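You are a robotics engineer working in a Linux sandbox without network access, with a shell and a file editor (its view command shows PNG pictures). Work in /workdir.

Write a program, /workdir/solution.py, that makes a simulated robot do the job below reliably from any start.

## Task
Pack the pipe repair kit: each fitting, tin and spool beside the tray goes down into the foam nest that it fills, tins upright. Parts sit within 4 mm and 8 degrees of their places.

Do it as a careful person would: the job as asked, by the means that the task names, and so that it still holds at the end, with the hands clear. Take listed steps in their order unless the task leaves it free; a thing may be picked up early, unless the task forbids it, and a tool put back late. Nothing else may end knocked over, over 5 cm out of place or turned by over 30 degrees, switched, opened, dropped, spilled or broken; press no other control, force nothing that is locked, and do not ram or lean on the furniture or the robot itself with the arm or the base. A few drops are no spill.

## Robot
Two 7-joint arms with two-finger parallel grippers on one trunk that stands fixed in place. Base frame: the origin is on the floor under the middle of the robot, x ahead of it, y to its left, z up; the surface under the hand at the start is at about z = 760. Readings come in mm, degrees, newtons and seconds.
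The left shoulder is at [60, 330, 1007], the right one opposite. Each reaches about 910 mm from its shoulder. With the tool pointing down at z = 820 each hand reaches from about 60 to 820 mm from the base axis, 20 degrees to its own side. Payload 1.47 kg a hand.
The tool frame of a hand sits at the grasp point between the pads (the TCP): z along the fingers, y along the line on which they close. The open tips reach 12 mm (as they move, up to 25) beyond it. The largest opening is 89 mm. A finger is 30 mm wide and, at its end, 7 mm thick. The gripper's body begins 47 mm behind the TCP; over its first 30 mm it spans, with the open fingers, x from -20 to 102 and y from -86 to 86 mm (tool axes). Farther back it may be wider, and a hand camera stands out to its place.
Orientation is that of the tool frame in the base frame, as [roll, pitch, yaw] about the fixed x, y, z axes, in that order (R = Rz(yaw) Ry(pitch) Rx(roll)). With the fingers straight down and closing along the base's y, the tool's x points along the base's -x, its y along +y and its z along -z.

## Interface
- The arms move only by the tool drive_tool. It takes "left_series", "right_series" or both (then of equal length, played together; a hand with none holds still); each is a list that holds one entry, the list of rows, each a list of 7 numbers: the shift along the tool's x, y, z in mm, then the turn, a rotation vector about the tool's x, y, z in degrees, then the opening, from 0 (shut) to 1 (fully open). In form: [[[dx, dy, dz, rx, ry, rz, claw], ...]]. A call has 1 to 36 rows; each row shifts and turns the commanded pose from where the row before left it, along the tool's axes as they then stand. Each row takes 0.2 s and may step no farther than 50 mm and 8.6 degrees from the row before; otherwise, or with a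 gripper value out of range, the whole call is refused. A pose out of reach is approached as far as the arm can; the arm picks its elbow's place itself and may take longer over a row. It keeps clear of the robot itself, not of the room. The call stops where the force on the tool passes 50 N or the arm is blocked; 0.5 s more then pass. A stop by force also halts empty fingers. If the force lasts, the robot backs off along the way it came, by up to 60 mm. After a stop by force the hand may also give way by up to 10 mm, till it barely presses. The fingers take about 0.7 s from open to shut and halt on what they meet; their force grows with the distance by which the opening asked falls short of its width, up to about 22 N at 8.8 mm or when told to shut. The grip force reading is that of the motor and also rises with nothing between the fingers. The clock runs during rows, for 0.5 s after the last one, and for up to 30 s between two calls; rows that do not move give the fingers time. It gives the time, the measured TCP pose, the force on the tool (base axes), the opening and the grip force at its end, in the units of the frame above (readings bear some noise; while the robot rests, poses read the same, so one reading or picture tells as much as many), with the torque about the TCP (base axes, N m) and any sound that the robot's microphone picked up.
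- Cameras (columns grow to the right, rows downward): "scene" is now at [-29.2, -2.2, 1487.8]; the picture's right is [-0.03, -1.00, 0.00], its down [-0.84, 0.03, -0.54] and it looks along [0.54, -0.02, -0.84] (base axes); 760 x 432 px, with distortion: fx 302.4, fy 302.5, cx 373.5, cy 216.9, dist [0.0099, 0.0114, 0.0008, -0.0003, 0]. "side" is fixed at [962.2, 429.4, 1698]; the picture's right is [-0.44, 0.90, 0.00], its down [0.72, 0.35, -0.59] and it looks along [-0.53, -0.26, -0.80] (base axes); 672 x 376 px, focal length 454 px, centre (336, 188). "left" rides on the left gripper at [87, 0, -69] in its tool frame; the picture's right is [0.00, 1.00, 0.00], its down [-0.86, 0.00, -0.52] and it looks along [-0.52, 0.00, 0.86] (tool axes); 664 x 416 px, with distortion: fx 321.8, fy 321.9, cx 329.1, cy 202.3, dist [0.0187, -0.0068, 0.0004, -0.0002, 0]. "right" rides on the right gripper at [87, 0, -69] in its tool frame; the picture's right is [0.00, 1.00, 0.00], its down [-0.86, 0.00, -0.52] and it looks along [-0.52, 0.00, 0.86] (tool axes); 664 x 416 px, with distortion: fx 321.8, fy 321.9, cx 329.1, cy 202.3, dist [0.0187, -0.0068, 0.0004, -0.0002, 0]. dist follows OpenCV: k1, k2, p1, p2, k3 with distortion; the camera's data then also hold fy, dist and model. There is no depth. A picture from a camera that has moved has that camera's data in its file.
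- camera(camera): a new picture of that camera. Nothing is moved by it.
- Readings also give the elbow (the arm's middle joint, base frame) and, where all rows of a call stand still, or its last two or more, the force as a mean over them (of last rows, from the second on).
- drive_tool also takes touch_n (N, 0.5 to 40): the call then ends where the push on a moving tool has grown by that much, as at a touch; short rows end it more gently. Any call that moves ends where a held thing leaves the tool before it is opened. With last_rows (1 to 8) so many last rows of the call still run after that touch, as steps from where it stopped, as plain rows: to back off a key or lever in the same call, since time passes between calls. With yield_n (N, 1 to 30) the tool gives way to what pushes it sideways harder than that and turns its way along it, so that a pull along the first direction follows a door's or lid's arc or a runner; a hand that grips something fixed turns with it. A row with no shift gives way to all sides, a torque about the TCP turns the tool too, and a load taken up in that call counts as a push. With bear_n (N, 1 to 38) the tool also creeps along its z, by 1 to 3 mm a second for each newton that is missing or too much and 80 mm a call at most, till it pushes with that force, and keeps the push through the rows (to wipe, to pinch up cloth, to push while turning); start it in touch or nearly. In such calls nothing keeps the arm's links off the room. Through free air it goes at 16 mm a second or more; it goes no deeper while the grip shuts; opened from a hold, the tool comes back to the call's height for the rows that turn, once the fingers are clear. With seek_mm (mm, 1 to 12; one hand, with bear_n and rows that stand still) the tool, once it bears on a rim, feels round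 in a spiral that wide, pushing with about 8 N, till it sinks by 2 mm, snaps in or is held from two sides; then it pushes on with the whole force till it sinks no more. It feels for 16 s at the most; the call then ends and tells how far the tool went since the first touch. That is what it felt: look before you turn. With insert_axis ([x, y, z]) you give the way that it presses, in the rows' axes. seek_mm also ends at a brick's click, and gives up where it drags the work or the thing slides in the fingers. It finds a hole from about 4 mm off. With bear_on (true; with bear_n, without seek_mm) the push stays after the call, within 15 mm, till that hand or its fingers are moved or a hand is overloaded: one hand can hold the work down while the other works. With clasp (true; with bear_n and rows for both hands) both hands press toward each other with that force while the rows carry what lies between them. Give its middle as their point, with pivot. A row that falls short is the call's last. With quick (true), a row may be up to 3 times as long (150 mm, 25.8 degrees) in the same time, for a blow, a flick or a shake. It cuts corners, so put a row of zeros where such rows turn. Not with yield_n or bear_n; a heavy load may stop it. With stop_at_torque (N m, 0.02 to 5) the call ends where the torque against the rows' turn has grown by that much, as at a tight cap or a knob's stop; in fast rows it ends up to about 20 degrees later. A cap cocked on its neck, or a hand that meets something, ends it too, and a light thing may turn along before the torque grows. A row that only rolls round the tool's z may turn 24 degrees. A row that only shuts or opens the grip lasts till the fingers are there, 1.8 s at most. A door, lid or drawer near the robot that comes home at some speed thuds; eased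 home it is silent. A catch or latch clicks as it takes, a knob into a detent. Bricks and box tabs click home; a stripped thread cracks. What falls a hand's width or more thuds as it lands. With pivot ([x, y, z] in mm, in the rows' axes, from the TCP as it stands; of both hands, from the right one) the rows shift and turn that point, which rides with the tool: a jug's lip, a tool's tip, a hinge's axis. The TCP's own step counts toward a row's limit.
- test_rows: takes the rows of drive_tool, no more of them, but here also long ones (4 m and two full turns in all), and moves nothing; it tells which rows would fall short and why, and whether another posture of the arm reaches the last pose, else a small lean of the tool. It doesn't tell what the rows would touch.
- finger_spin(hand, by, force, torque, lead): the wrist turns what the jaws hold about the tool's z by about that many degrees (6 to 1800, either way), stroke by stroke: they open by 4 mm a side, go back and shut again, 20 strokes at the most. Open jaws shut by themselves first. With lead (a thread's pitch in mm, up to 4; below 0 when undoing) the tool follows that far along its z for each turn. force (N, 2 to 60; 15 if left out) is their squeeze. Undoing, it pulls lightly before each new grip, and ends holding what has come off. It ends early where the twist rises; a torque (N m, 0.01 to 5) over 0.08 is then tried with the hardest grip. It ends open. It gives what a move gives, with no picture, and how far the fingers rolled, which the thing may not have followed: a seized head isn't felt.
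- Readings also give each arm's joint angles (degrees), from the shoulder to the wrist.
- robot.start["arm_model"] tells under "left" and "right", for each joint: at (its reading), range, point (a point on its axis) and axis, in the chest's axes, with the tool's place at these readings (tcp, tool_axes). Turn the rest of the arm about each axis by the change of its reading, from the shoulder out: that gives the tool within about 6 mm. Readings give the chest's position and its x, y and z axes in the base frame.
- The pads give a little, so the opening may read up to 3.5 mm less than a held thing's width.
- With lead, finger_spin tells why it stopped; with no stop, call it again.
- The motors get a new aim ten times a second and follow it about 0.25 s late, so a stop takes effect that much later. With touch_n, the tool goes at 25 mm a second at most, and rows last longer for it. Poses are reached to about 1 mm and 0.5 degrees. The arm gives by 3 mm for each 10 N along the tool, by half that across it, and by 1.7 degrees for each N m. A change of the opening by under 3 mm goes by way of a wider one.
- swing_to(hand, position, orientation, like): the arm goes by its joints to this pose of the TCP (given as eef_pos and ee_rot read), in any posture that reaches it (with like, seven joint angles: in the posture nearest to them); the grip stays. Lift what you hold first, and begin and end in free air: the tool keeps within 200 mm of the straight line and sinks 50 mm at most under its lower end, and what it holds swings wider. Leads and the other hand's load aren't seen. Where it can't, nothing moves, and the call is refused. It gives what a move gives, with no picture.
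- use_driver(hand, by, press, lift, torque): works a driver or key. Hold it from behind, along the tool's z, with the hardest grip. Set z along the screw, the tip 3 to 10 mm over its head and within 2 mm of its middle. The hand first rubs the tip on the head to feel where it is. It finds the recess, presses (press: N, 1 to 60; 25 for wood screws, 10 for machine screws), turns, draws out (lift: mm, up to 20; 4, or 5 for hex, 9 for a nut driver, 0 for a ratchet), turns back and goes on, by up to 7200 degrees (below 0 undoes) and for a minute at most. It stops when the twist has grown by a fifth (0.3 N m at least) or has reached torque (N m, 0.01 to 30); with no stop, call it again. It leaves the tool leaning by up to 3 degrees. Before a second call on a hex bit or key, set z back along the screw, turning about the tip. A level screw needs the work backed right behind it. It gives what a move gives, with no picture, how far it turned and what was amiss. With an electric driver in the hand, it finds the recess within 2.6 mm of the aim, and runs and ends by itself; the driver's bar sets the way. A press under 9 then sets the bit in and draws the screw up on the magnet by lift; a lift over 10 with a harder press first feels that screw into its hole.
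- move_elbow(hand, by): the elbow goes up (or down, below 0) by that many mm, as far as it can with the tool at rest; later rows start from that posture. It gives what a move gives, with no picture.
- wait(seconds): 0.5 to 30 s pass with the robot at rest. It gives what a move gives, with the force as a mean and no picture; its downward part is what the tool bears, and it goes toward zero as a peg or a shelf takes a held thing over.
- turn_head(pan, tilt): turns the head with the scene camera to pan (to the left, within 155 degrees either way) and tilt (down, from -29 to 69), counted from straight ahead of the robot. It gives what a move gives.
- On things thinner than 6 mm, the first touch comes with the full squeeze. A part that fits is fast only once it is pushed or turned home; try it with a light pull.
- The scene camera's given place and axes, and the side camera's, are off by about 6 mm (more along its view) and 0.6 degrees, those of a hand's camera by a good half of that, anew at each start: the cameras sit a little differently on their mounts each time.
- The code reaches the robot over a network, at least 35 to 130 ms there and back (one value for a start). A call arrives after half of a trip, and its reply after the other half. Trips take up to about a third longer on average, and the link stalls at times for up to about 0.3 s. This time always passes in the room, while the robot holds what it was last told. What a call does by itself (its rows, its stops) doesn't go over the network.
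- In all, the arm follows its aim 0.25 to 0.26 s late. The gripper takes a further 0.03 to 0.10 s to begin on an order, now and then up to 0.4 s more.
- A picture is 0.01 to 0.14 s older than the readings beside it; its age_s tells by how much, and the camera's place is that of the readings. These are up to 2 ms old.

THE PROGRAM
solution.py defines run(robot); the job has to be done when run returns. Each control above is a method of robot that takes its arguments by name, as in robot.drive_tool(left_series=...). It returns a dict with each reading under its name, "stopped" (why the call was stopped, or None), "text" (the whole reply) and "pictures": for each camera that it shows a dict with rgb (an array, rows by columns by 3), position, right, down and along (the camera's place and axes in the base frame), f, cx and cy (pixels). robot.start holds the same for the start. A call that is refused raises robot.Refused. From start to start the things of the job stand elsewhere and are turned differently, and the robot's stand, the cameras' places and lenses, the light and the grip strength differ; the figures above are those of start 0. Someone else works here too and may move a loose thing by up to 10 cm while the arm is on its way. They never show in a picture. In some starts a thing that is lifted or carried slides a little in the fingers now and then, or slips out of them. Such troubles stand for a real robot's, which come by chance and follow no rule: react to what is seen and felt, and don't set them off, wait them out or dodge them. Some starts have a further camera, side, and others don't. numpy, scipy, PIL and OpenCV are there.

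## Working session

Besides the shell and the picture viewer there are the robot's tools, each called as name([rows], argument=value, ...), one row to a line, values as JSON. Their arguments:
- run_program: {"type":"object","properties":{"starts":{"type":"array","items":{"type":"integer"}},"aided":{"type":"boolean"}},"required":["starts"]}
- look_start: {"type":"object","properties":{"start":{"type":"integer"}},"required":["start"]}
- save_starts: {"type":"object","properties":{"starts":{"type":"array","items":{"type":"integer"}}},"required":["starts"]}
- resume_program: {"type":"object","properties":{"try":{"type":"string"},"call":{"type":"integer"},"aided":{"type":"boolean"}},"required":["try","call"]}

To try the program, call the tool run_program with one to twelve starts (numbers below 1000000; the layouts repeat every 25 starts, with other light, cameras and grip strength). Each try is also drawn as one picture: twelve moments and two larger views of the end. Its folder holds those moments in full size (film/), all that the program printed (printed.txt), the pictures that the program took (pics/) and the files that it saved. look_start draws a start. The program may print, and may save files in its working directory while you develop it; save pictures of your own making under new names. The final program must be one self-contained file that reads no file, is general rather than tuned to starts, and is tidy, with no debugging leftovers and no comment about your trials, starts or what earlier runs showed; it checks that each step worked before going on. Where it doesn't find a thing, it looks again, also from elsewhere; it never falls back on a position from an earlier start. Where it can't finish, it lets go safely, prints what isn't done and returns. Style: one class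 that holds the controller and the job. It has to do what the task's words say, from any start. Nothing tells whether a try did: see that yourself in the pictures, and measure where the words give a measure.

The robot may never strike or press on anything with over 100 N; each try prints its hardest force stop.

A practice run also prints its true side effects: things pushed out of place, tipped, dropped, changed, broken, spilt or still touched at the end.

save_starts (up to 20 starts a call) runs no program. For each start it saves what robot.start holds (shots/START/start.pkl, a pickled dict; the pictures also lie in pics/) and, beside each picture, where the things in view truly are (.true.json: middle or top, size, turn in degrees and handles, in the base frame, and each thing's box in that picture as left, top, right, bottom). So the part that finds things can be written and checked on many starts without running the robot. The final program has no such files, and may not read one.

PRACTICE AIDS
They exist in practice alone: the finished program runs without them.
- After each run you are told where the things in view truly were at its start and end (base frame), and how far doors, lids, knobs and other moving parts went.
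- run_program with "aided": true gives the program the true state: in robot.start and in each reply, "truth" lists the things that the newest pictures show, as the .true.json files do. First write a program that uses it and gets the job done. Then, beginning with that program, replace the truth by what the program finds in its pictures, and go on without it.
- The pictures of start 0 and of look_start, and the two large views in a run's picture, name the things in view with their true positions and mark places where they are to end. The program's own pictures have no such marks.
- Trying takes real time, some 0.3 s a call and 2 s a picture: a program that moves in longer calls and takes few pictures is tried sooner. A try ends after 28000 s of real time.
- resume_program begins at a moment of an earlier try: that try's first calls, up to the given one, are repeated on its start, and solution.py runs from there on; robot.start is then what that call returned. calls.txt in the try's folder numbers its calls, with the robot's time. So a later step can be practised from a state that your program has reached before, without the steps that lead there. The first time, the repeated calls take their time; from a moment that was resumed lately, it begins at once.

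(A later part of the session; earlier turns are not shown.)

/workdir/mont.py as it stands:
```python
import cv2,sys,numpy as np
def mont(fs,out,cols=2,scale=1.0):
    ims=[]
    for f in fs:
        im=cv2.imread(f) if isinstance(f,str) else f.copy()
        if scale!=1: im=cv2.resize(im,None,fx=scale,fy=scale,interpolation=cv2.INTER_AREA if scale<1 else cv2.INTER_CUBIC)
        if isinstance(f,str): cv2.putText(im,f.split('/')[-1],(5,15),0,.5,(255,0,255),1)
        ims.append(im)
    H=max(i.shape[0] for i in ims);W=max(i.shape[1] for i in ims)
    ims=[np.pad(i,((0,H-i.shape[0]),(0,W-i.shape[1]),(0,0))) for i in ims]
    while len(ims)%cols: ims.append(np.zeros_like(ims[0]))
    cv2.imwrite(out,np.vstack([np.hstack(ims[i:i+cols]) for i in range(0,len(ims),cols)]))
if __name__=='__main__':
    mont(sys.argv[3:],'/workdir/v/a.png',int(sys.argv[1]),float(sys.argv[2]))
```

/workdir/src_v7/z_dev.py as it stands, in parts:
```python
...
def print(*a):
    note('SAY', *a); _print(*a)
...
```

View /workdir/v/e1.png

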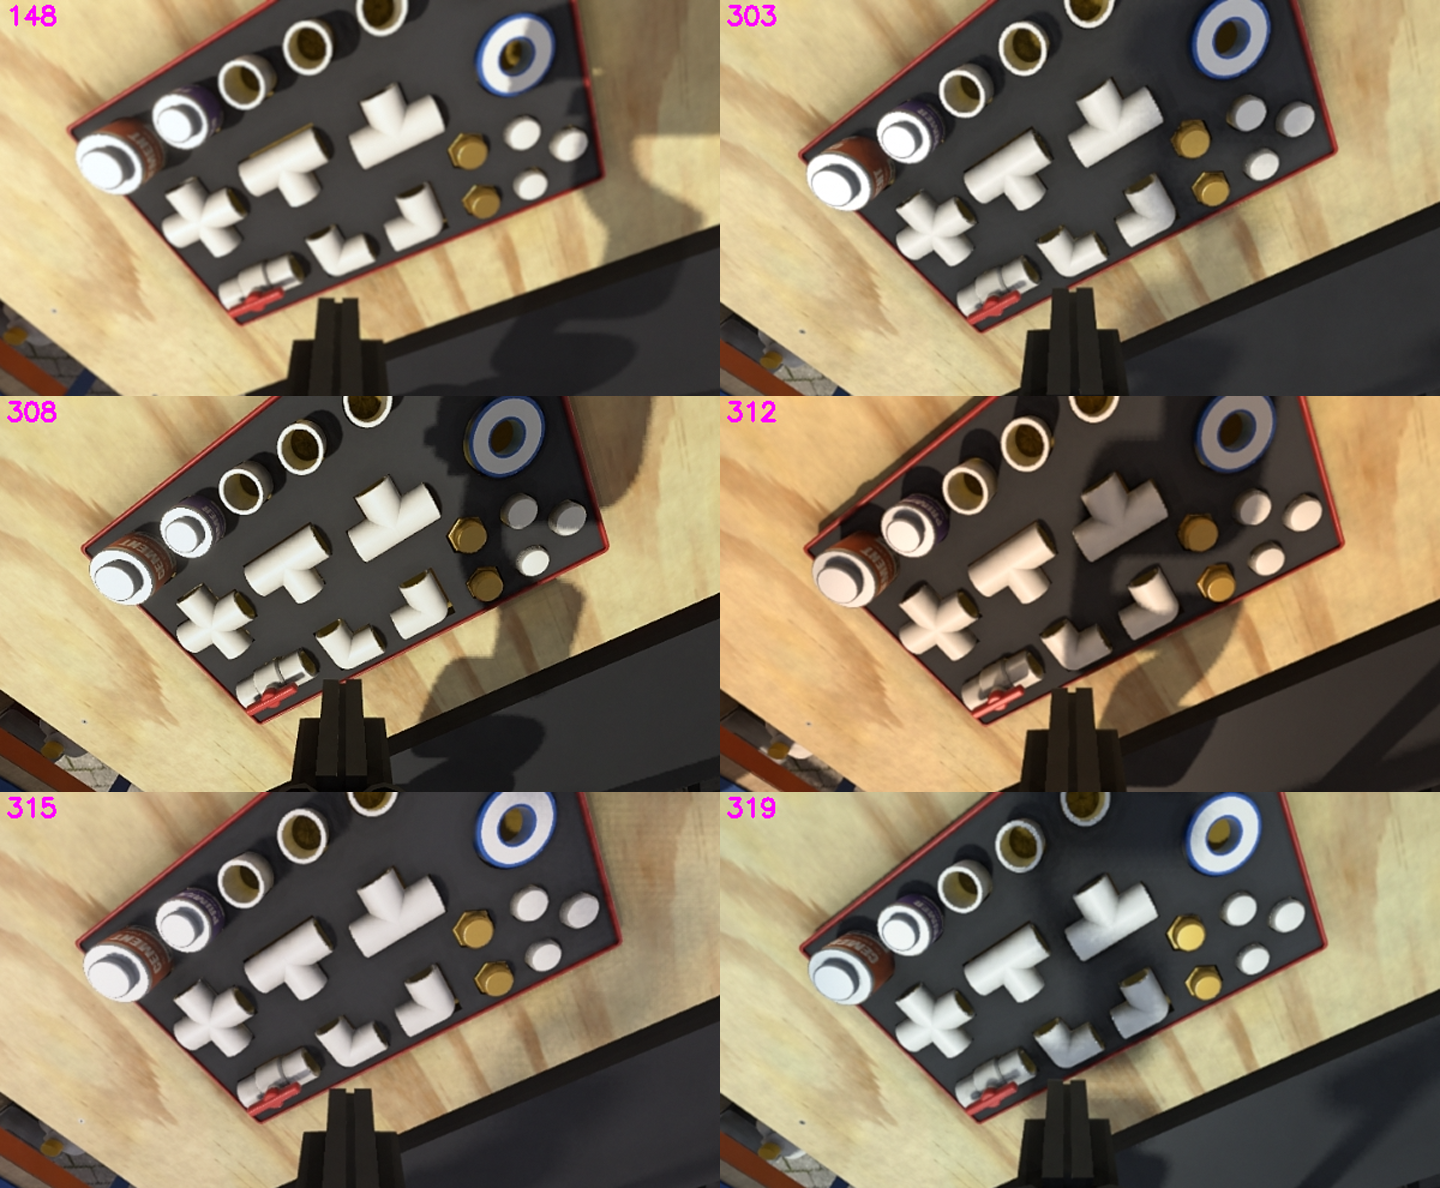

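View /workdir/v/e2.png

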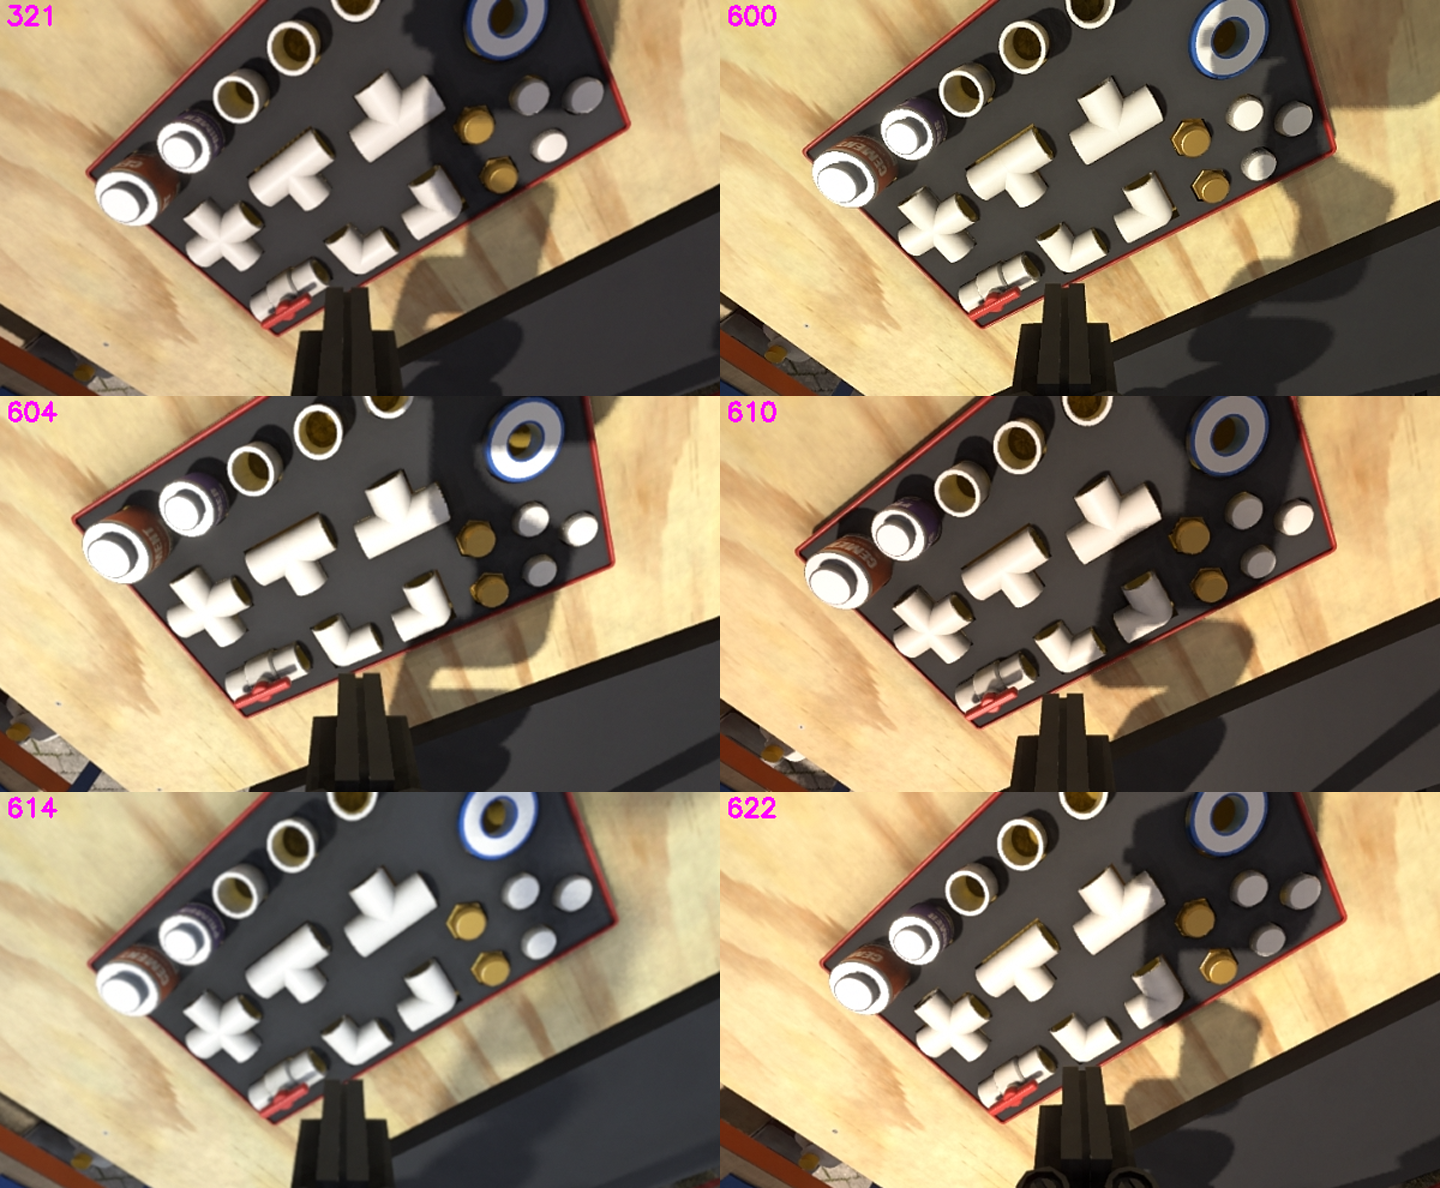

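```bash
cd /workdir && head -20 runs/028_start312/calls.txt | cut -c1-200; grep -n -i "left the tool\|stopped" runs/028_start312/calls.txt | cut -c1-220 | head -40; grep -n "does not go down\|did not close\|met something" solution.py
```

```text
1 5.1 s swing_to
2 6.5 s drive_tool
3 8.3 s swing_to
4 8.4 s camera
5 11.5 s swing_to
6 11.5 s camera
7 12.5 s drive_tool
8 14.0 s swing_to
9 14.1 s camera
10 16.3 s swing_to
11 16.3 s camera
12 18.2 s swing_to
13 18.2 s camera
14 19.6 s swing_to
15 19.6 s camera
16 21.6 s swing_to
17 23.0 s drive_tool
18 26.4 s swing_to
19 26.4 s camera
20 29.5 s swing_to
1435:            raise Trouble(f"the hand met something on its way to the {kind.name}")
1442:            raise Trouble(f"the fingers met something beside the {kind.name}")
1446:            raise Trouble(f"the fingers did not close on the {kind.name}")
1537:        raise Trouble(f"the {part.kind.name} does not go down")
```

```bash
cd /workdir && sed -n 1385,1619p solution.py
```

```text
        plans = self.table_plans(part, upright, shared=True)
        if not plans and not standing(part):
            plans = self.table_plans(part, upright)
        if plans or standing(part):
            return plans[0] if plans else None
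        roll = 113 if part.kind.name == "valve" else 90          # the valve rolls on till its handle bears
        lying = [pose(yaw=yaw, roll=roll) for yaw in range(0, 360, 45)]
        return self.halfway_plan(part, lying, upright) or self.halfway_plan(part, [pose(roll=180)], lying)

    def next_plan(self):
        """Fallen parts are dealt with first, then the low ones, then the tall ones."""
        loose = [part for part in self.parts if part.nest is None and self.tries[part.kind.name] > 0]
        ranks = [1 + (part.kind.height > 40) if standing(part) else 0 for part in loose]
        for rank in range(3):
            group = [part for part, its in zip(loose, ranks) if its == rank]
            plan = self.direct_plan(group)
            for part in group:
                if plan is None and (rank == 0 or self.free_nests(part)):
                    plan = self.relay_plan(part)
            if plan:
                return plan
        return None

    # ---- handling

    def holding(self, plan):
        """Whether the fingers are still as far apart as when they gripped the part."""
        return plan.held is not None and abs(self.opening(plan.hand) - plan.width) < 6

    def descend(self, hand, goal, opening):
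        """Goes straight to the goal, slowly once the hand is as low as the parts; tells whether it got there."""
        start = self.aim[hand]
        way = (goal - start)[:3, 3]
        room = min(hand_corners(start, opening)[:, 2].min() - (TABLE + TALLEST + 8), -way[2])
        if room > 10:
            self.move(hand, pose(-way * (1 + room / way[2])) @ goal)
        if -way[2] - room > 1:
            self.feel(hand, goal)
        return norm((self.tool(hand) - goal)[:3, 3]) < 3.5

    def pick(self, plan):
        """Grips the part and notes its pose in the tool frame."""
        hand, part, hold = plan.hand, plan.part, plan.hold
        kind, T = part.kind, plan.source
        standoff = T @ hold.tool @ hold.back
        self.use(hand)
        if not self.swing(hand, aloft(standoff)):
            raise Trouble(f"the arm does not get over the {kind.name}")
        self.claw[hand] = hold.approach / FULL_OPENING
        if standoff[2, 3] < SWING_HEIGHT - 20 and not self.descend(hand, standoff, hold.approach):
            raise Trouble(f"the hand met something on its way to the {kind.name}")
        view = self.look(hand)
        fit = fit_part([view], kind, fit_part([view], kind, T, SLIDING, reaches=(8, 5, 3)).T, reaches=(4, 3, 2))
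        if max(fit.quality, fit.support) < 0.4:
            raise Trouble(f"the {kind.name} is not where it was seen")
        part.T = plan.source = T = fit.T
        if not self.descend(hand, T @ hold.tool, hold.approach):
            raise Trouble(f"the fingers met something beside the {kind.name}")
        self.grip(hand, 0)
        plan.width = self.opening(hand)
        if not -4 < plan.width - hold.width < (3 if standing(part) else 10):
            raise Trouble(f"the fingers did not close on the {kind.name}")
        view = self.look(hand)
        centred = view.tool @ inv(hold.tool)
        centred = raised(centred, (T - centred)[2, 3])
        middle = apply(centred, kind.shape.centre)
        fit = fit_held(view, kind, centred, RESTING, pose(middle, tool_yaw(view.tool)), (3, 0, 0))
        if fit.match < 0.2 or norm(middle_of(fit) - middle) > 8:
            raise Trouble(f"the {kind.name} does not sit well in the fingers")
        part.T, plan.held = fit.T, inv(view.tool) @ fit.T

    def carry(self, plan):
        """Takes the part to just over its place, passing just over everything on the way."""
        hand, part = plan.hand, plan.part
        start, goal = self.aim[hand], plan.place @ inv(plan.held)
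        if max(lean_of(start), lean_of(goal)) > 25:
            self.move(hand, aloft(start, SWING_HEIGHT + 20))
            if not self.swing(hand, aloft(goal, SWING_HEIGHT + 20)):
                raise Trouble(f"the {part.kind.name} did not get over its place")
        else:
            way, top = goal[:2, 3] - start[:2, 3], TABLE + FOAM_TOP
            for other in self.parts:
                offset = middle_of(other)[:2] - start[:2, 3]
                aside = norm(offset - way * np.clip(offset @ way / (way @ way + 1), 0, 1))
                if other is not part and aside < other.kind.radius + max(part.kind.radius, plan.width / 2 + 20) + 15:
                    top = max(top, highest(other.kind, other.T))
            lifted = [raised(tool, top + 18 - lowest(part.kind, tool @ plan.held)) for tool in (start, goal)]
            self.move(hand, *lifted, stride=30)
        self.feel(hand, raised(goal, 10 if plan.nest is None else NEST_DEPTH + 9))

    def sight(self, plan):
        """From one picture: how the part now sits in the fingers, and where its nest is; None if that isn't seen."""
        part = plan.part
        if not self.holding(plan):
            raise Trouble(f"the {part.kind.name} has slipped out")
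        view = self.look(plan.hand)
        part.T = view.tool @ plan.held
        part.T = fit_held(view, part.kind, part.T, (3, 0.5, 4, 0.5, 3, 1), view.tool @ pose((0, 0, 15)), (0, 0, 3.5)).T
        plan.held = inv(view.tool) @ part.T
        if plan.nest is None:
            return plan.place
        tray, clear = self.tray_in([view], self.tray)
        return tray @ inv(self.tray) @ plan.place if clear else None

    def lower(self, plan, place):
        """Brings the part down, feeling round for its nest with a light push; tells whether it went in."""
        hand, goal = plan.hand, place @ inv(plan.held)
        if plan.nest is None:
            self.feel(hand, raised(goal, 6), raised(goal, -4), stride=3.0)
            return True

        def height():
            return (self.tool(hand) - goal)[2, 3]

        # A low part is home when the fingertips meet the foam; it drops the rest of the way.
        home = max(0, TABLE + FOAM_TOP - hand_corners(goal, plan.width)[:, 2].min())
        if home > NEST_DEPTH - 3.5:
            raise Trouble(f"the {plan.part.kind.name} has slid too far into the fingers")
        entered = (home + NEST_DEPTH) / 2
        self.feel(hand, raised(goal, NEST_DEPTH + 4), raised(goal, -3), stride=3.0)
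        for radius in (1.0, 2.0, 3.0):
            rim = height()
            if rim < entered or not self.holding(plan):
                break
            if rim > NEST_DEPTH + 7:
                raise Trouble(f"something lies in the way of the {plan.part.kind.name}")
            self.drive(hand, loop(radius), bear_n=3, yield_n=3)
            if height() < rim - 2:
                break
        if home + 2 < height() < NEST_DEPTH - 2.5:
            self.feel(hand, raised(self.aim[hand], -3 - height()), stride=3.0, force=8)
        return height() < entered

    def put(self, plan):
        """Lowers the part into its nest or onto the table, and lets go."""
        hand, part = plan.hand, plan.part
        for turn in (0, 0, 1, -1, 0):
            place = self.sight(plan)
            if place is None:
                before = self.tray
                self.rise(hand, SWING_HEIGHT + 80)
                part.T = self.tool(hand) @ plan.held
                self.follow_tray([self.picture(hand)])
                plan.place = self.tray @ inv(before) @ plan.place
                self.carry(plan)
                place = self.sight(plan)
                place = plan.place if place is None else place
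            if self.lower(plan, place @ pose(yaw=turn * np.degrees(2.5 / part.kind.radius))):
                self.grip(hand, plan.width + (14 if plan.nest is None else 7))
                part.T, part.nest, plan.held = place, plan.nest, None
                return
            self.move(hand, raised(self.aim[hand], 9))
        raise Trouble(f"the {part.kind.name} does not go down")

    def verify(self, plan):
        """Draws the hand back and checks that the part is where it was put."""
        hand, part = plan.hand, plan.part
        self.rise(hand)
        if lean_of(self.tool(hand)) > 15 or tilt(plan.source) > 15:
            self.forget(part)
            self.search(hand, middle_of(part))
            return
        view = self.picture(hand)
        if plan.nest is not None:
            self.follow_tray([view])
        fit = (fit_part if plan.nest is None else fit_nested)([self.read(view)], part.kind, part.T)
        T = settled(part.kind, fit.T)
        if fit.support < 0.5 or nest_of(self.tray, part.kind, T) != plan.nest:
            raise Trouble(f"the {part.kind.name} is not seen in its place")
        part.T = T

    def put_back(self, plan):
        """Sets a part that is still in the fingers down where it was picked up."""
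        plan.place, plan.nest = plan.source, None
        try:
            self.carry(plan)
            self.put(plan)
        except (Trouble, self.robot.Refused) as trouble:
            print(trouble)
            self.feel(plan.hand, raised(self.aim[plan.hand], TABLE - self.aim[plan.hand][2, 3]))

    def handle(self, plan):
        """Takes one part to its target; if a step fails, lets go safely and looks again."""
        hand, part = plan.hand, plan.part
        self.tries[part.kind.name] -= 1
        try:
            self.pick(plan)
            self.carry(plan)
            self.put(plan)
            self.verify(plan)
        except (Trouble, self.robot.Refused) as trouble:
            print(trouble)
            self.failed += [plan.source @ plan.hold.tool, plan.place @ plan.hold.tool]
            if self.holding(plan):
                self.put_back(plan)
            spot = middle_of(part)
            if plan.held is not None:
                back = plan.source[:3, 3] - self.tool(hand)[:3, 3]
                spot = self.tool(hand)[:3, 3] + back * min(1, 50 / norm(back))
            self.forget(part)
            self.grip(hand, max(plan.hold.approach, self.opening(hand)))
            self.search(hand, spot)
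            self.sweep(0)

    # ---- the job

    def left_over(self):
        filled = [part.nest for part in self.parts]
        return [kind.name for k, (kind, _) in enumerate(NESTS) if k not in filled]

    def pack(self):
        """Packs what it finds, inspects the tray, and goes round again while a nest is empty."""
        if not any(self.survey(overview) for overview in self.overviews()):
            raise Trouble("the tray is not to be seen")
        for ahead in (60, -60, 120):
            self.sweep(ahead)
            while plan := self.next_plan():
                self.handle(plan)
            self.search(self.hands()[0], self.tray[:3, 3], 360)
            if not self.left_over():
                break

    def run(self):
        try:
            self.pack()
        except (Trouble, self.robot.Refused) as trouble:
            print(trouble)
        for hand in HANDS:
            self.park(hand)
        left = self.left_over()
        print("not packed: " + ", ".join(left) if left else "all parts are in their nests")


def run(robot):
    Packer(robot).run()
```

```bash
cd /workdir && python3 -c "
import glob,re
for s in [308,312,319,321,600,622]:
    L=[l.split() for l in open(f'runs/028_start{s}/calls.txt')]
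    P=sorted(glob.glob(f'runs/028_start{s}/pics/*.png'))
    print(s,len(L),len(P),sum(l[3]=='camera' for l in L), P[:6])
    seq=''.join({'swing_to':'S','drive_tool':'D','camera':'C'}.get(l[3],'o') for l in L)
    print(seq)
"
```

```text
308 304 99 95 ['runs/028_start308/pics/000_left.png', 'runs/028_start308/pics/000_right.png', 'runs/028_start308/pics/000_scene.png', 'runs/028_start308/pics/000_side.png', 'runs/028_start308/pics/005_left.png', 'runs/028_start308/pics/008_left.png']
SDSCSCDSCSCSCSCSDSCSCDSCSCSCSCSCDDDCDDCDDDCSCDDDCDDCDDDDCSCDDDCDDCDDDCSCDDDCDDCDDDCSCDDDCDDCDDDCSCDDDCDDCDDDCSCDDDCDDCDDDCSCDDDCDDCDDDCSSCDDDDDDSCSCSCSCDDDCDDCDDDDCSCDDDCDDCDDDCSCDDDCDDCDDDCSCDDDCDDCDDDCSCDDDCDDCDDDCSCDDDCDDCDDDCSCDDDCDDCDDDCSCDDDCDDCDDDCSSCDDDCDDCDDDCSCDDDCDDCDDDCSSCDDDCDDCDDDCDSCSCSCS
312 384 121 117 ['runs/028_start312/pics/000_left.png', 'runs/028_start312/pics/000_right.png', 'runs/028_start312/pics/000_scene.png', 'runs/028_start312/pics/000_side.png', 'runs/028_start312/pics/005_left.png', 'runs/028_start312/pics/008_left.png']
SDSCSCDSCSCSCSCSDSCSCDSCSCSCSCSCDDDCDDCDDDCSCDDDCDDCDDDCSCDDDCDDCDDDCSCDDDCDDCDDDCSCDDDDDDSCSCSCSCDDDCDDCDDDCSCDDDCDDCDDDCSSCDDDCDDCDDDCSCDDDCDDCDDDDCDDDDDCDDDDDCDDDDDCDDDDDDDCDDDDDSCSCSCSCDDDCDDCDCDDCDDDCSCDDDCDDCDDDCSCDDDCDDCDDDCSCDDDCDDCDDDCSCDDDCDDCDDDCSCDDDCDDCDDDCSCDDDCDDCDDDCSCDDDCDDCDDDCSCDDDCDDCDCDDCDDDCSSCDDDCDDCDDDCSCDDDCDDCDDDCSSCDDDCDDDDSCSCSCSCDDDCDDCDCDDCDDDCDSCSCSCS
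319 309 99 95 ['runs/028_start319/pics/000_left.png', 'runs/028_start319/pics/000_right.png', 'runs/028_start319/pics/000_scene.png', 'runs/028_start319/pics/000_side.png', 'runs/028_start319/pics/005_left.png', 'runs/028_start319/pics/008_left.png']
SDSCSCDSCSCSCSCSDSCSCDSCSCSCSCSCDDDCDDCDDDCSCDDDCDDCDDDCSCDDDCDDCDDDDCSCDDDCDDCDDDCSCDDDCDDCDDDDDDCSCDDDCDDCDDDCSCDDDCDDCDDDCSCDDDCDDCDDDCSSCDDDCDDCDDDDCSCDDDDDDSCSCSCSCDDDCDDCDDDDDCSCDDDCDDCDDDCSCDDDCDDCDDDCSCDDDCDDCDDDCSCDDDCDDCDDDCSSCDDDCDDCDDDCSCDDDCDDCDDDCSCDDDCDDCDDDCSCDDDCDDCDDDCSSCDDDCDDCDDDCDSCSCSCS
321 309 99 95 ['runs/028_start321/pics/000_left.png', 'runs/028_start321/pics/000_right.png', 'runs/028_start321/pics/000_scene.png', 'runs/028_start321/pics/000_side.png', 'runs/028_start321/pics/005_left.png', 'runs/028_start321/pics/008_left.png']
SDSCSCDSCSCSCSCSDSCSCDSCSCSCSCSCDDDCDDCDDDCSCDDDCDDCDDDCSCDDDCDDCDDDCSCDDDCDDCDDDDDDCSCDDDCDDCDDDDDDCSCDDDCDDCDDDCSCDDDCDDCDDDCSCDDDCDDCDDDCSSCDDDDDDSCSCSCSCDDDCDDCDDDCSCDDDCDDCDDDCSCDDDCDDCDDDCSCDDDCDDCDDDDCSCDDDCDDCDDDCSCDDDCDDCDDDCSCDDDCDDCDDDCSSCDDDCDDCDDDCSCDDDCDDCDDDCSCDDDCDDCDDDCSSCDDDCDDCDDDCDSCSCSCS
600 309 99 95 ['runs/028_start600/pics/000_left.png', 'runs/028_start600/pics/000_right.png', 'runs/028_start600/pics/000_scene.png', 'runs/028_start600/pics/000_side.png', 'runs/028_start600/pics/005_left.png', 'runs/028_start600/pics/008_left.png']
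SDSCSCDSCSCSCSCSDSCSCDSCSCSCSCSCDDDCDDCDDDCSCDDDCDDCDDDCSCDDDCDDCDDDDDCSCDDDCDDCDDDDDDCSCDDDCDDCDDDDDCSCDDDCDDCDDDCSCDDDCDDCDDDCSSCDDDCDDCDDDCSCDDDCDDCDDDCSCDDDDDDSCSCSCSCDDDCDDCDDDCSCDDDCDDCDDDCSCDDDCDDCDDDCSCDDDCDDCDDDCSCDDDCDDCDDDCSCDDDCDDCDDDCSSCDDDCDDCDDDCSCDDDCDDCDDDCSCDDDCDDCDDDCSSCDDDCDDCDDDCDSCSCSCS
622 305 99 95 ['runs/028_start622/pics/000_left.png', 'runs/028_start622/pics/000_right.png', 'runs/028_start622/pics/000_scene.png', 'runs/028_start622/pics/000_side.png', 'runs/028_start622/pics/005_left.png', 'runs/028_start622/pics/008_left.png']
SDSCSCDSCSCSCSCSDSCSCDSCSCSCSCSCDDDCDDCDDDCSCDDDCDDCDDDDCSCDDDCDDCDDDDCSCDDDCDDCDDDCSCDDDCDDCDDDCSCDDDDDSCSCSCSCDDDCDDCDDDCSCDDDCDDCDDDCSSCDDDCDDCDDDCSCDDDCDDCDDDDDCSCDDDCDDCDDDCSCDDDCDDCDDDCSCDDDCDDCDDDCSCDDDCDDCDDDCSCDDDCDDCDDDCSCDDDCDDCDDDCSSCDDDCDDCDDDCSCDDDCDDCDDDCSCDDDCDDCDDDCSSCDDDCDDCDDDCDSCSCSCS
```

```bash
cd /workdir && python3 -c "
import glob,re,cv2
from mont import mont
out=[];o312=[]
for s in [308,312,319,321,600,622]:
    L=[l.split() for l in open(f'runs/028_start{s}/calls.txt')]
    P=sorted(glob.glob(f'runs/028_start{s}/pics/*.png'))[4:]
    seq=''.join({'swing_to':'S','drive_tool':'D','camera':'C'}.get(l[3],'o') for l in L)
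    for m in re.finditer('DSCSCSC',seq):
        if m.start()<30 or m.start()>len(seq)-12: continue
        n=seq[:m.start()].count('C')
        print(s,m.start(),L[m.start()][1],P[n-1],P[n])
        def lab(f):
            im=cv2.imread(f); cv2.putText(im,f'{s} '+f.split('/')[-1],(5,20),0,.7,(255,0,255),2); return im
        if s==312 and m.start()>100:
            o312+=[lab(f) for f in P[n-(7 if m.start()<300 else 3):n+(2 if m.start()<300 else 3)]]
        else: out+=[lab(f) for f in P[n-1:n+2]]
mont(out,'v/t1.png',3,0.7)
mont(o312,'v/t2.png',3,0.8)
"
```

```text
308 143 252.4 runs/028_start308/pics/166_left.png runs/028_start308/pics/175_left.png
312 89 150.3 runs/028_start312/pics/103_right.png runs/028_start312/pics/112_right.png
312 180 332.5 runs/028_start312/pics/209_left.png runs/028_start312/pics/216_left.png
312 351 623.2 runs/028_start312/pics/392_left.png runs/028_start312/pics/398_left.png
319 160 284.7 runs/028_start319/pics/184_left.png runs/028_start319/pics/193_left.png
321 148 265.1 runs/028_start321/pics/172_left.png runs/028_start321/pics/181_left.png
600 162 298.4 runs/028_start600/pics/187_left.png runs/028_start600/pics/196_left.png
622 103 166.7 runs/028_start622/pics/121_right.png runs/028_start622/pics/129_right.png
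```

View /workdir/v/t1.png

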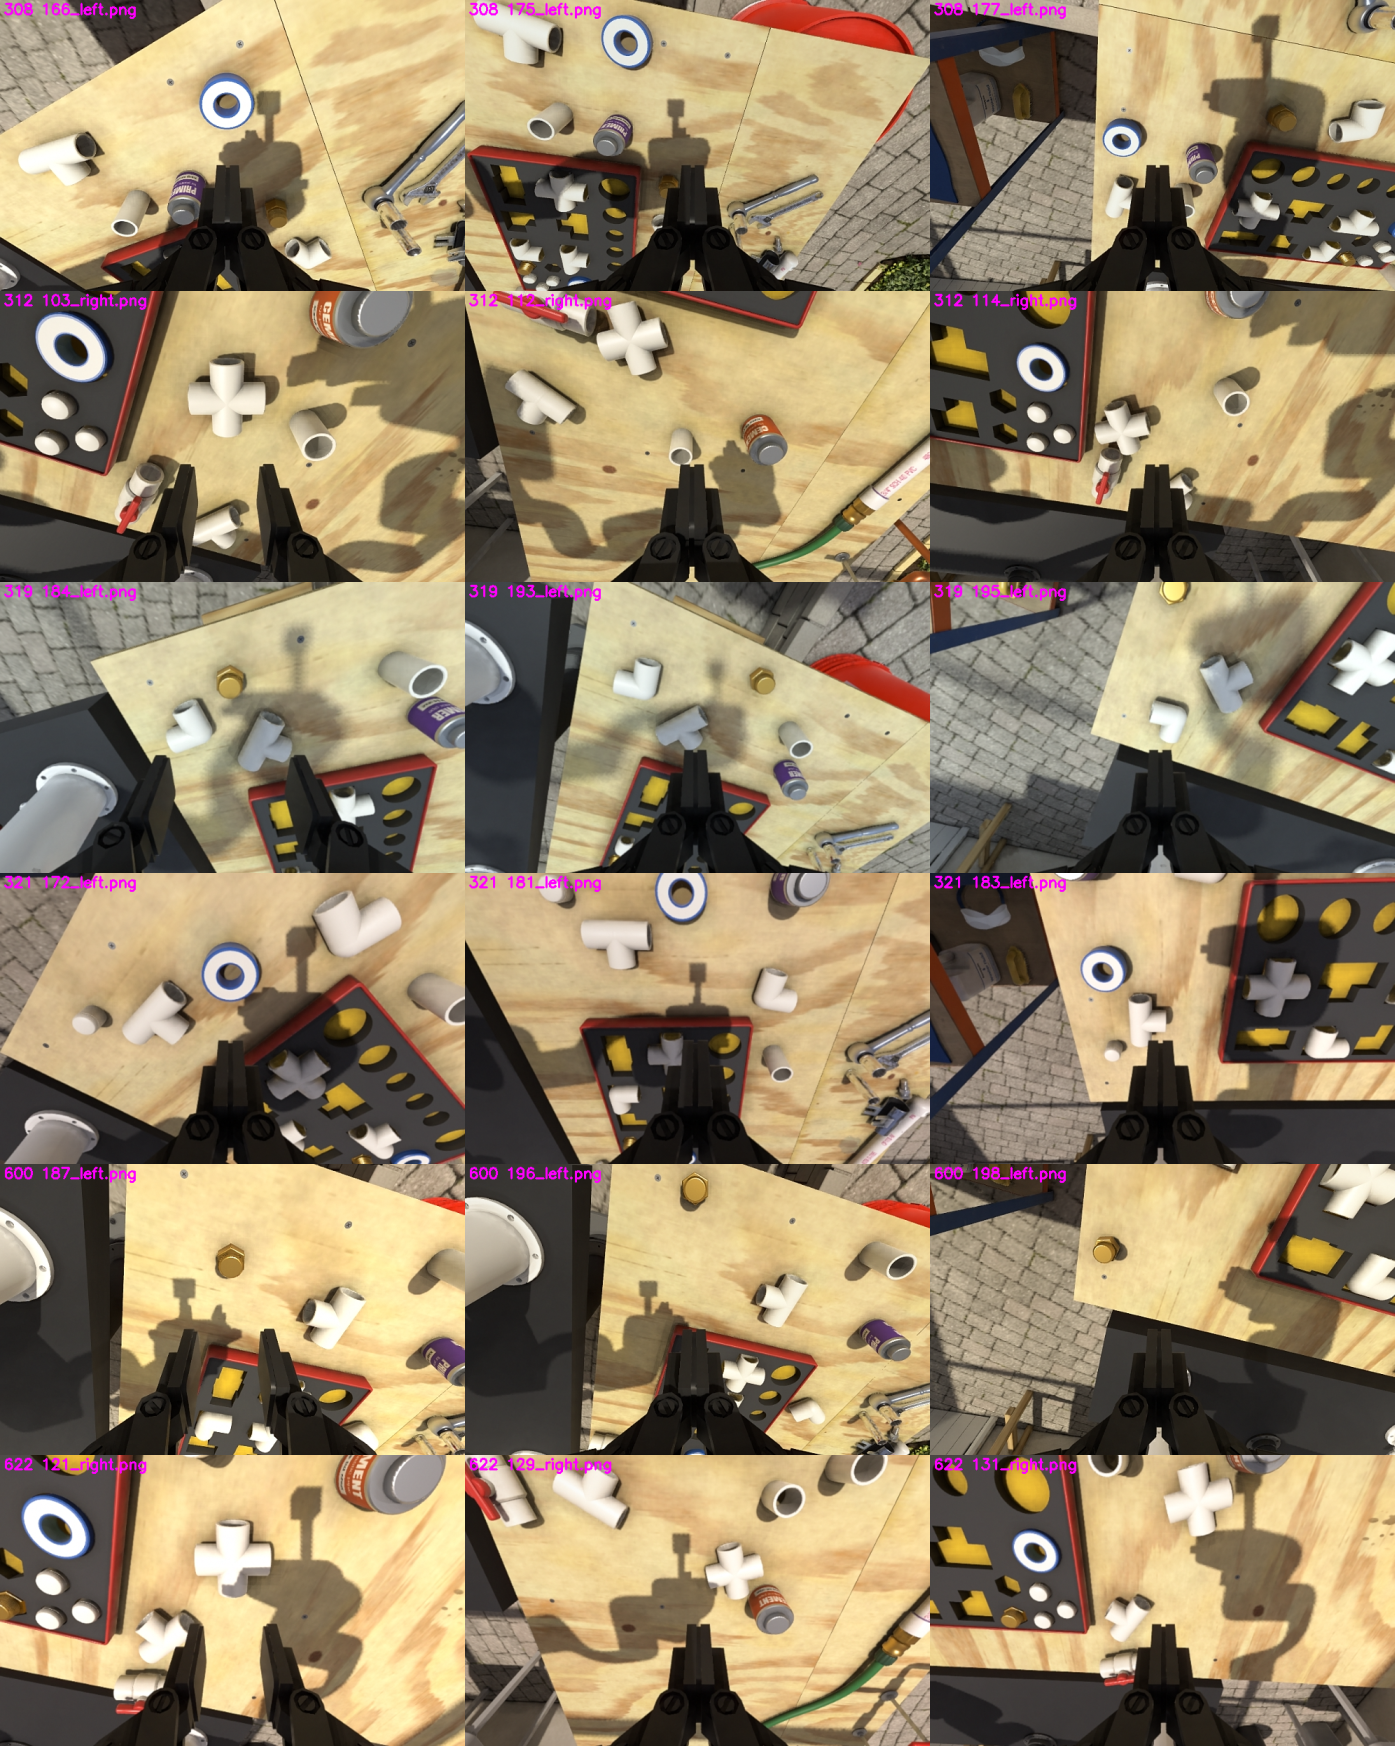

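View /workdir/v/t2.png

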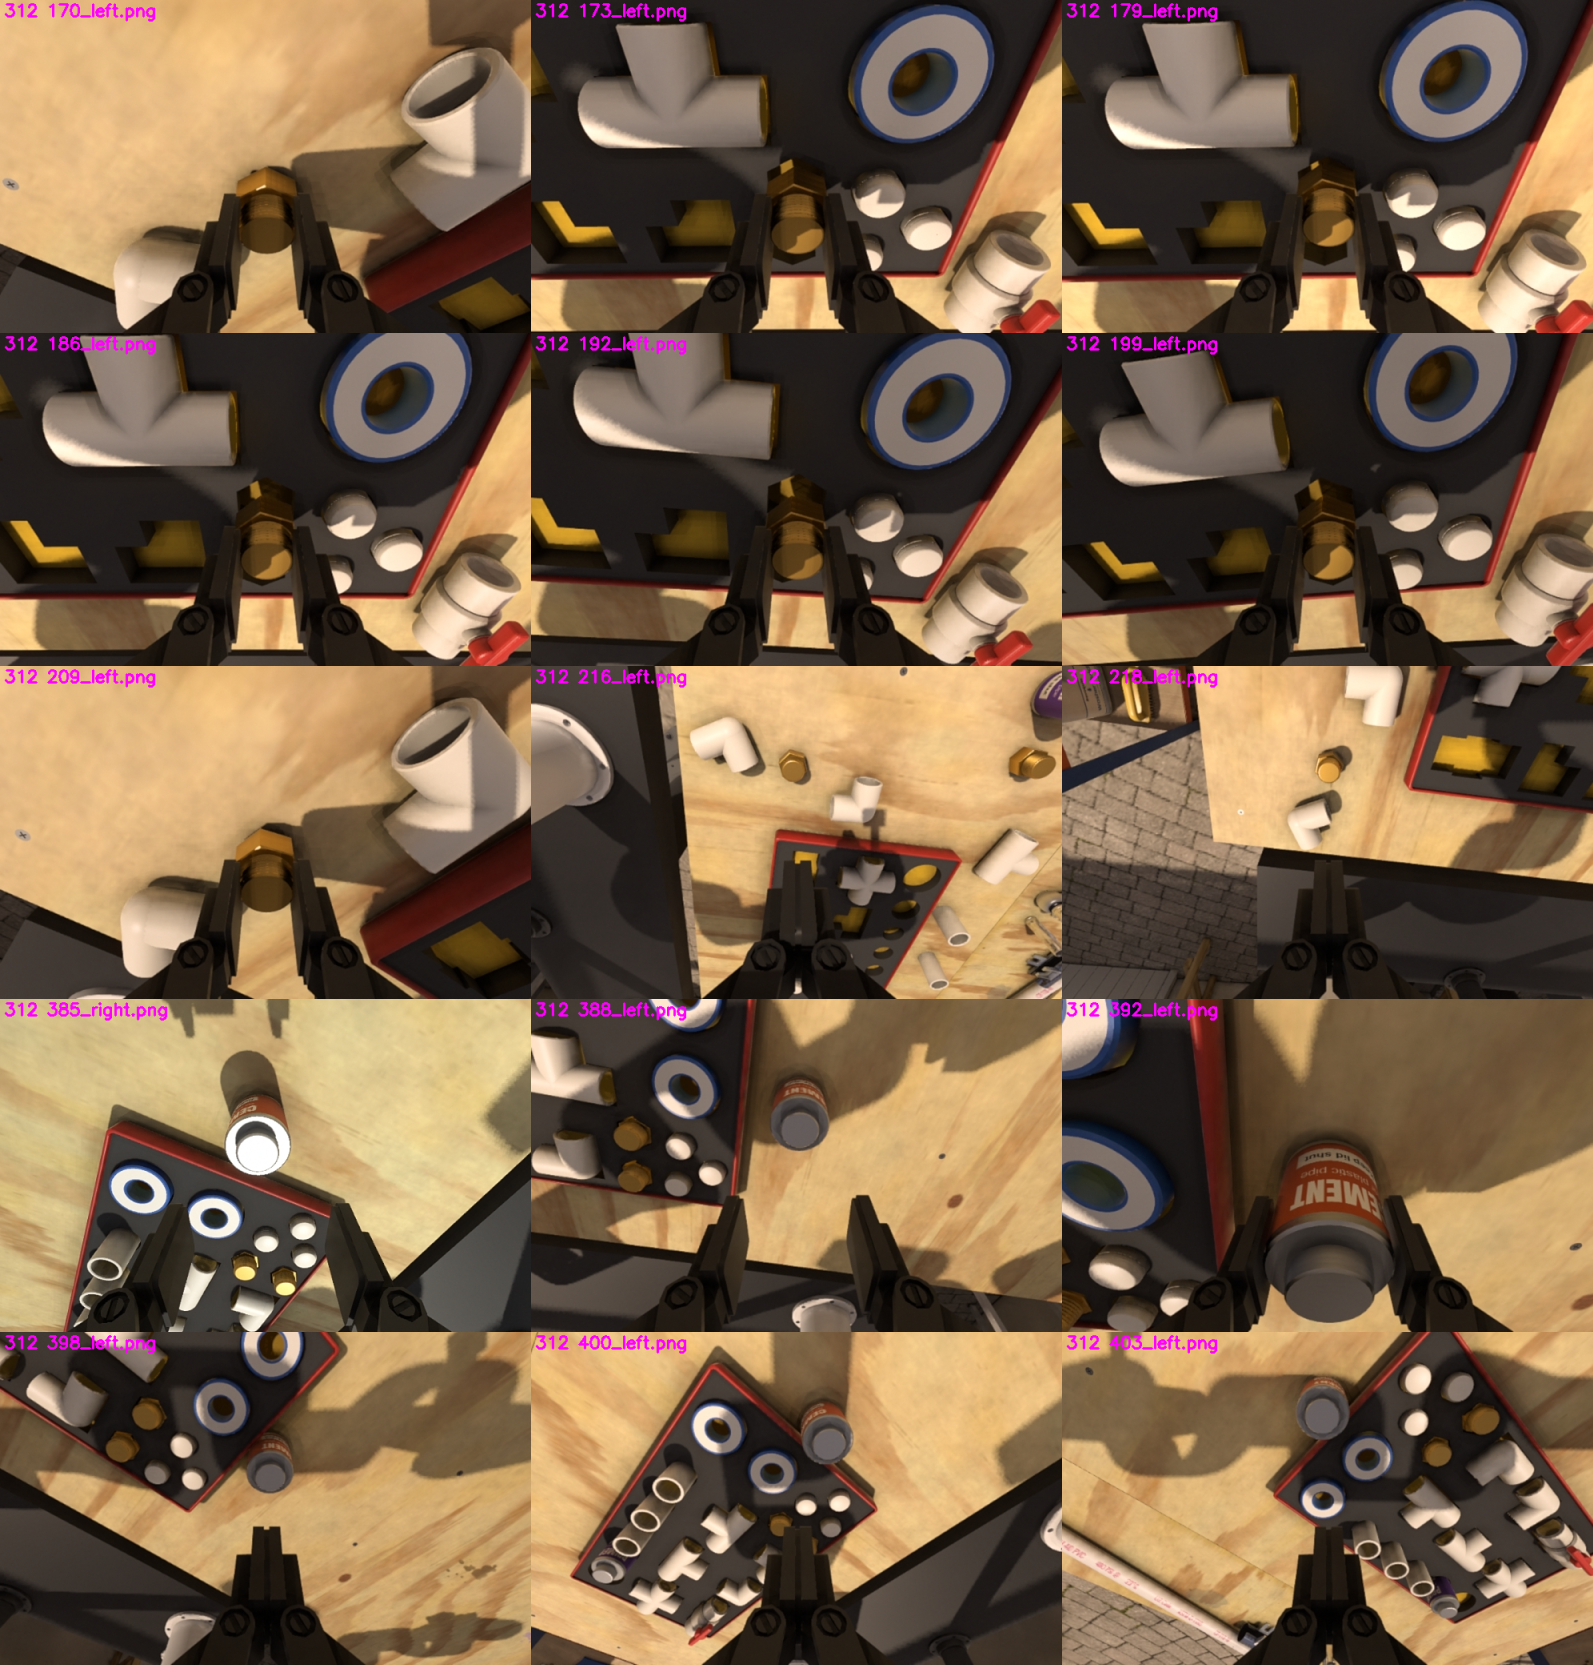

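```bash
cd /workdir && cmp solution.py runs/028_start312/solution.py && echo "same as the file tried" && python3 -m py_compile solution.py && grep -n -i "open(\|imwrite\|imread\|pickle\|truth\|debug\|TODO\|np.load\|np.save\|trial\|earlier run" solution.py; grep -n "^import\|^from\|^class\|^def run" solution.py; grep -n "print(" solution.py; for s in runs/028_start*; do echo "$s: $(tr '\n' '|' < $s/printed.txt)"; done
```

```text
same as the file tried
8:from functools import cache
9:from itertools import accumulate, product
10:from types import SimpleNamespace as Record
12:import cv2
13:import numpy as np
14:from scipy.spatial import ConvexHull
15:from scipy.spatial.transform import Rotation
1059:class Trouble(Exception):
1063:class Packer:
1618:def run(robot):
1563:            print(trouble)
1576:            print(trouble)
1611:            print(trouble)
1615:        print("not packed: " + ", ".join(left) if left else "all parts are in their nests")
runs/028_start148: all parts are in their nests|
runs/028_start303: all parts are in their nests|
runs/028_start308: the fingers did not close on the spool|all parts are in their nests|
runs/028_start312: the fingers did not close on the cross|the plug does not go down|stopped in row 11 (left hand): the held thing left the tool; the commanded pose is now the measured one|all parts are in their nests|
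runs/028_start315: all parts are in their nests|
runs/028_start319: the fingers did not close on the plug|all parts are in their nests|
runs/028_start321: the fingers did not close on the spool|all parts are in their nests|
runs/028_start600: the fingers did not close on the plug|all parts are in their nests|
runs/028_start604: all parts are in their nests|
runs/028_start610: all parts are in their nests|
runs/028_start614: all parts are in their nests|
runs/028_start622: the fingers met something beside the cross|all parts are in their nests|
```

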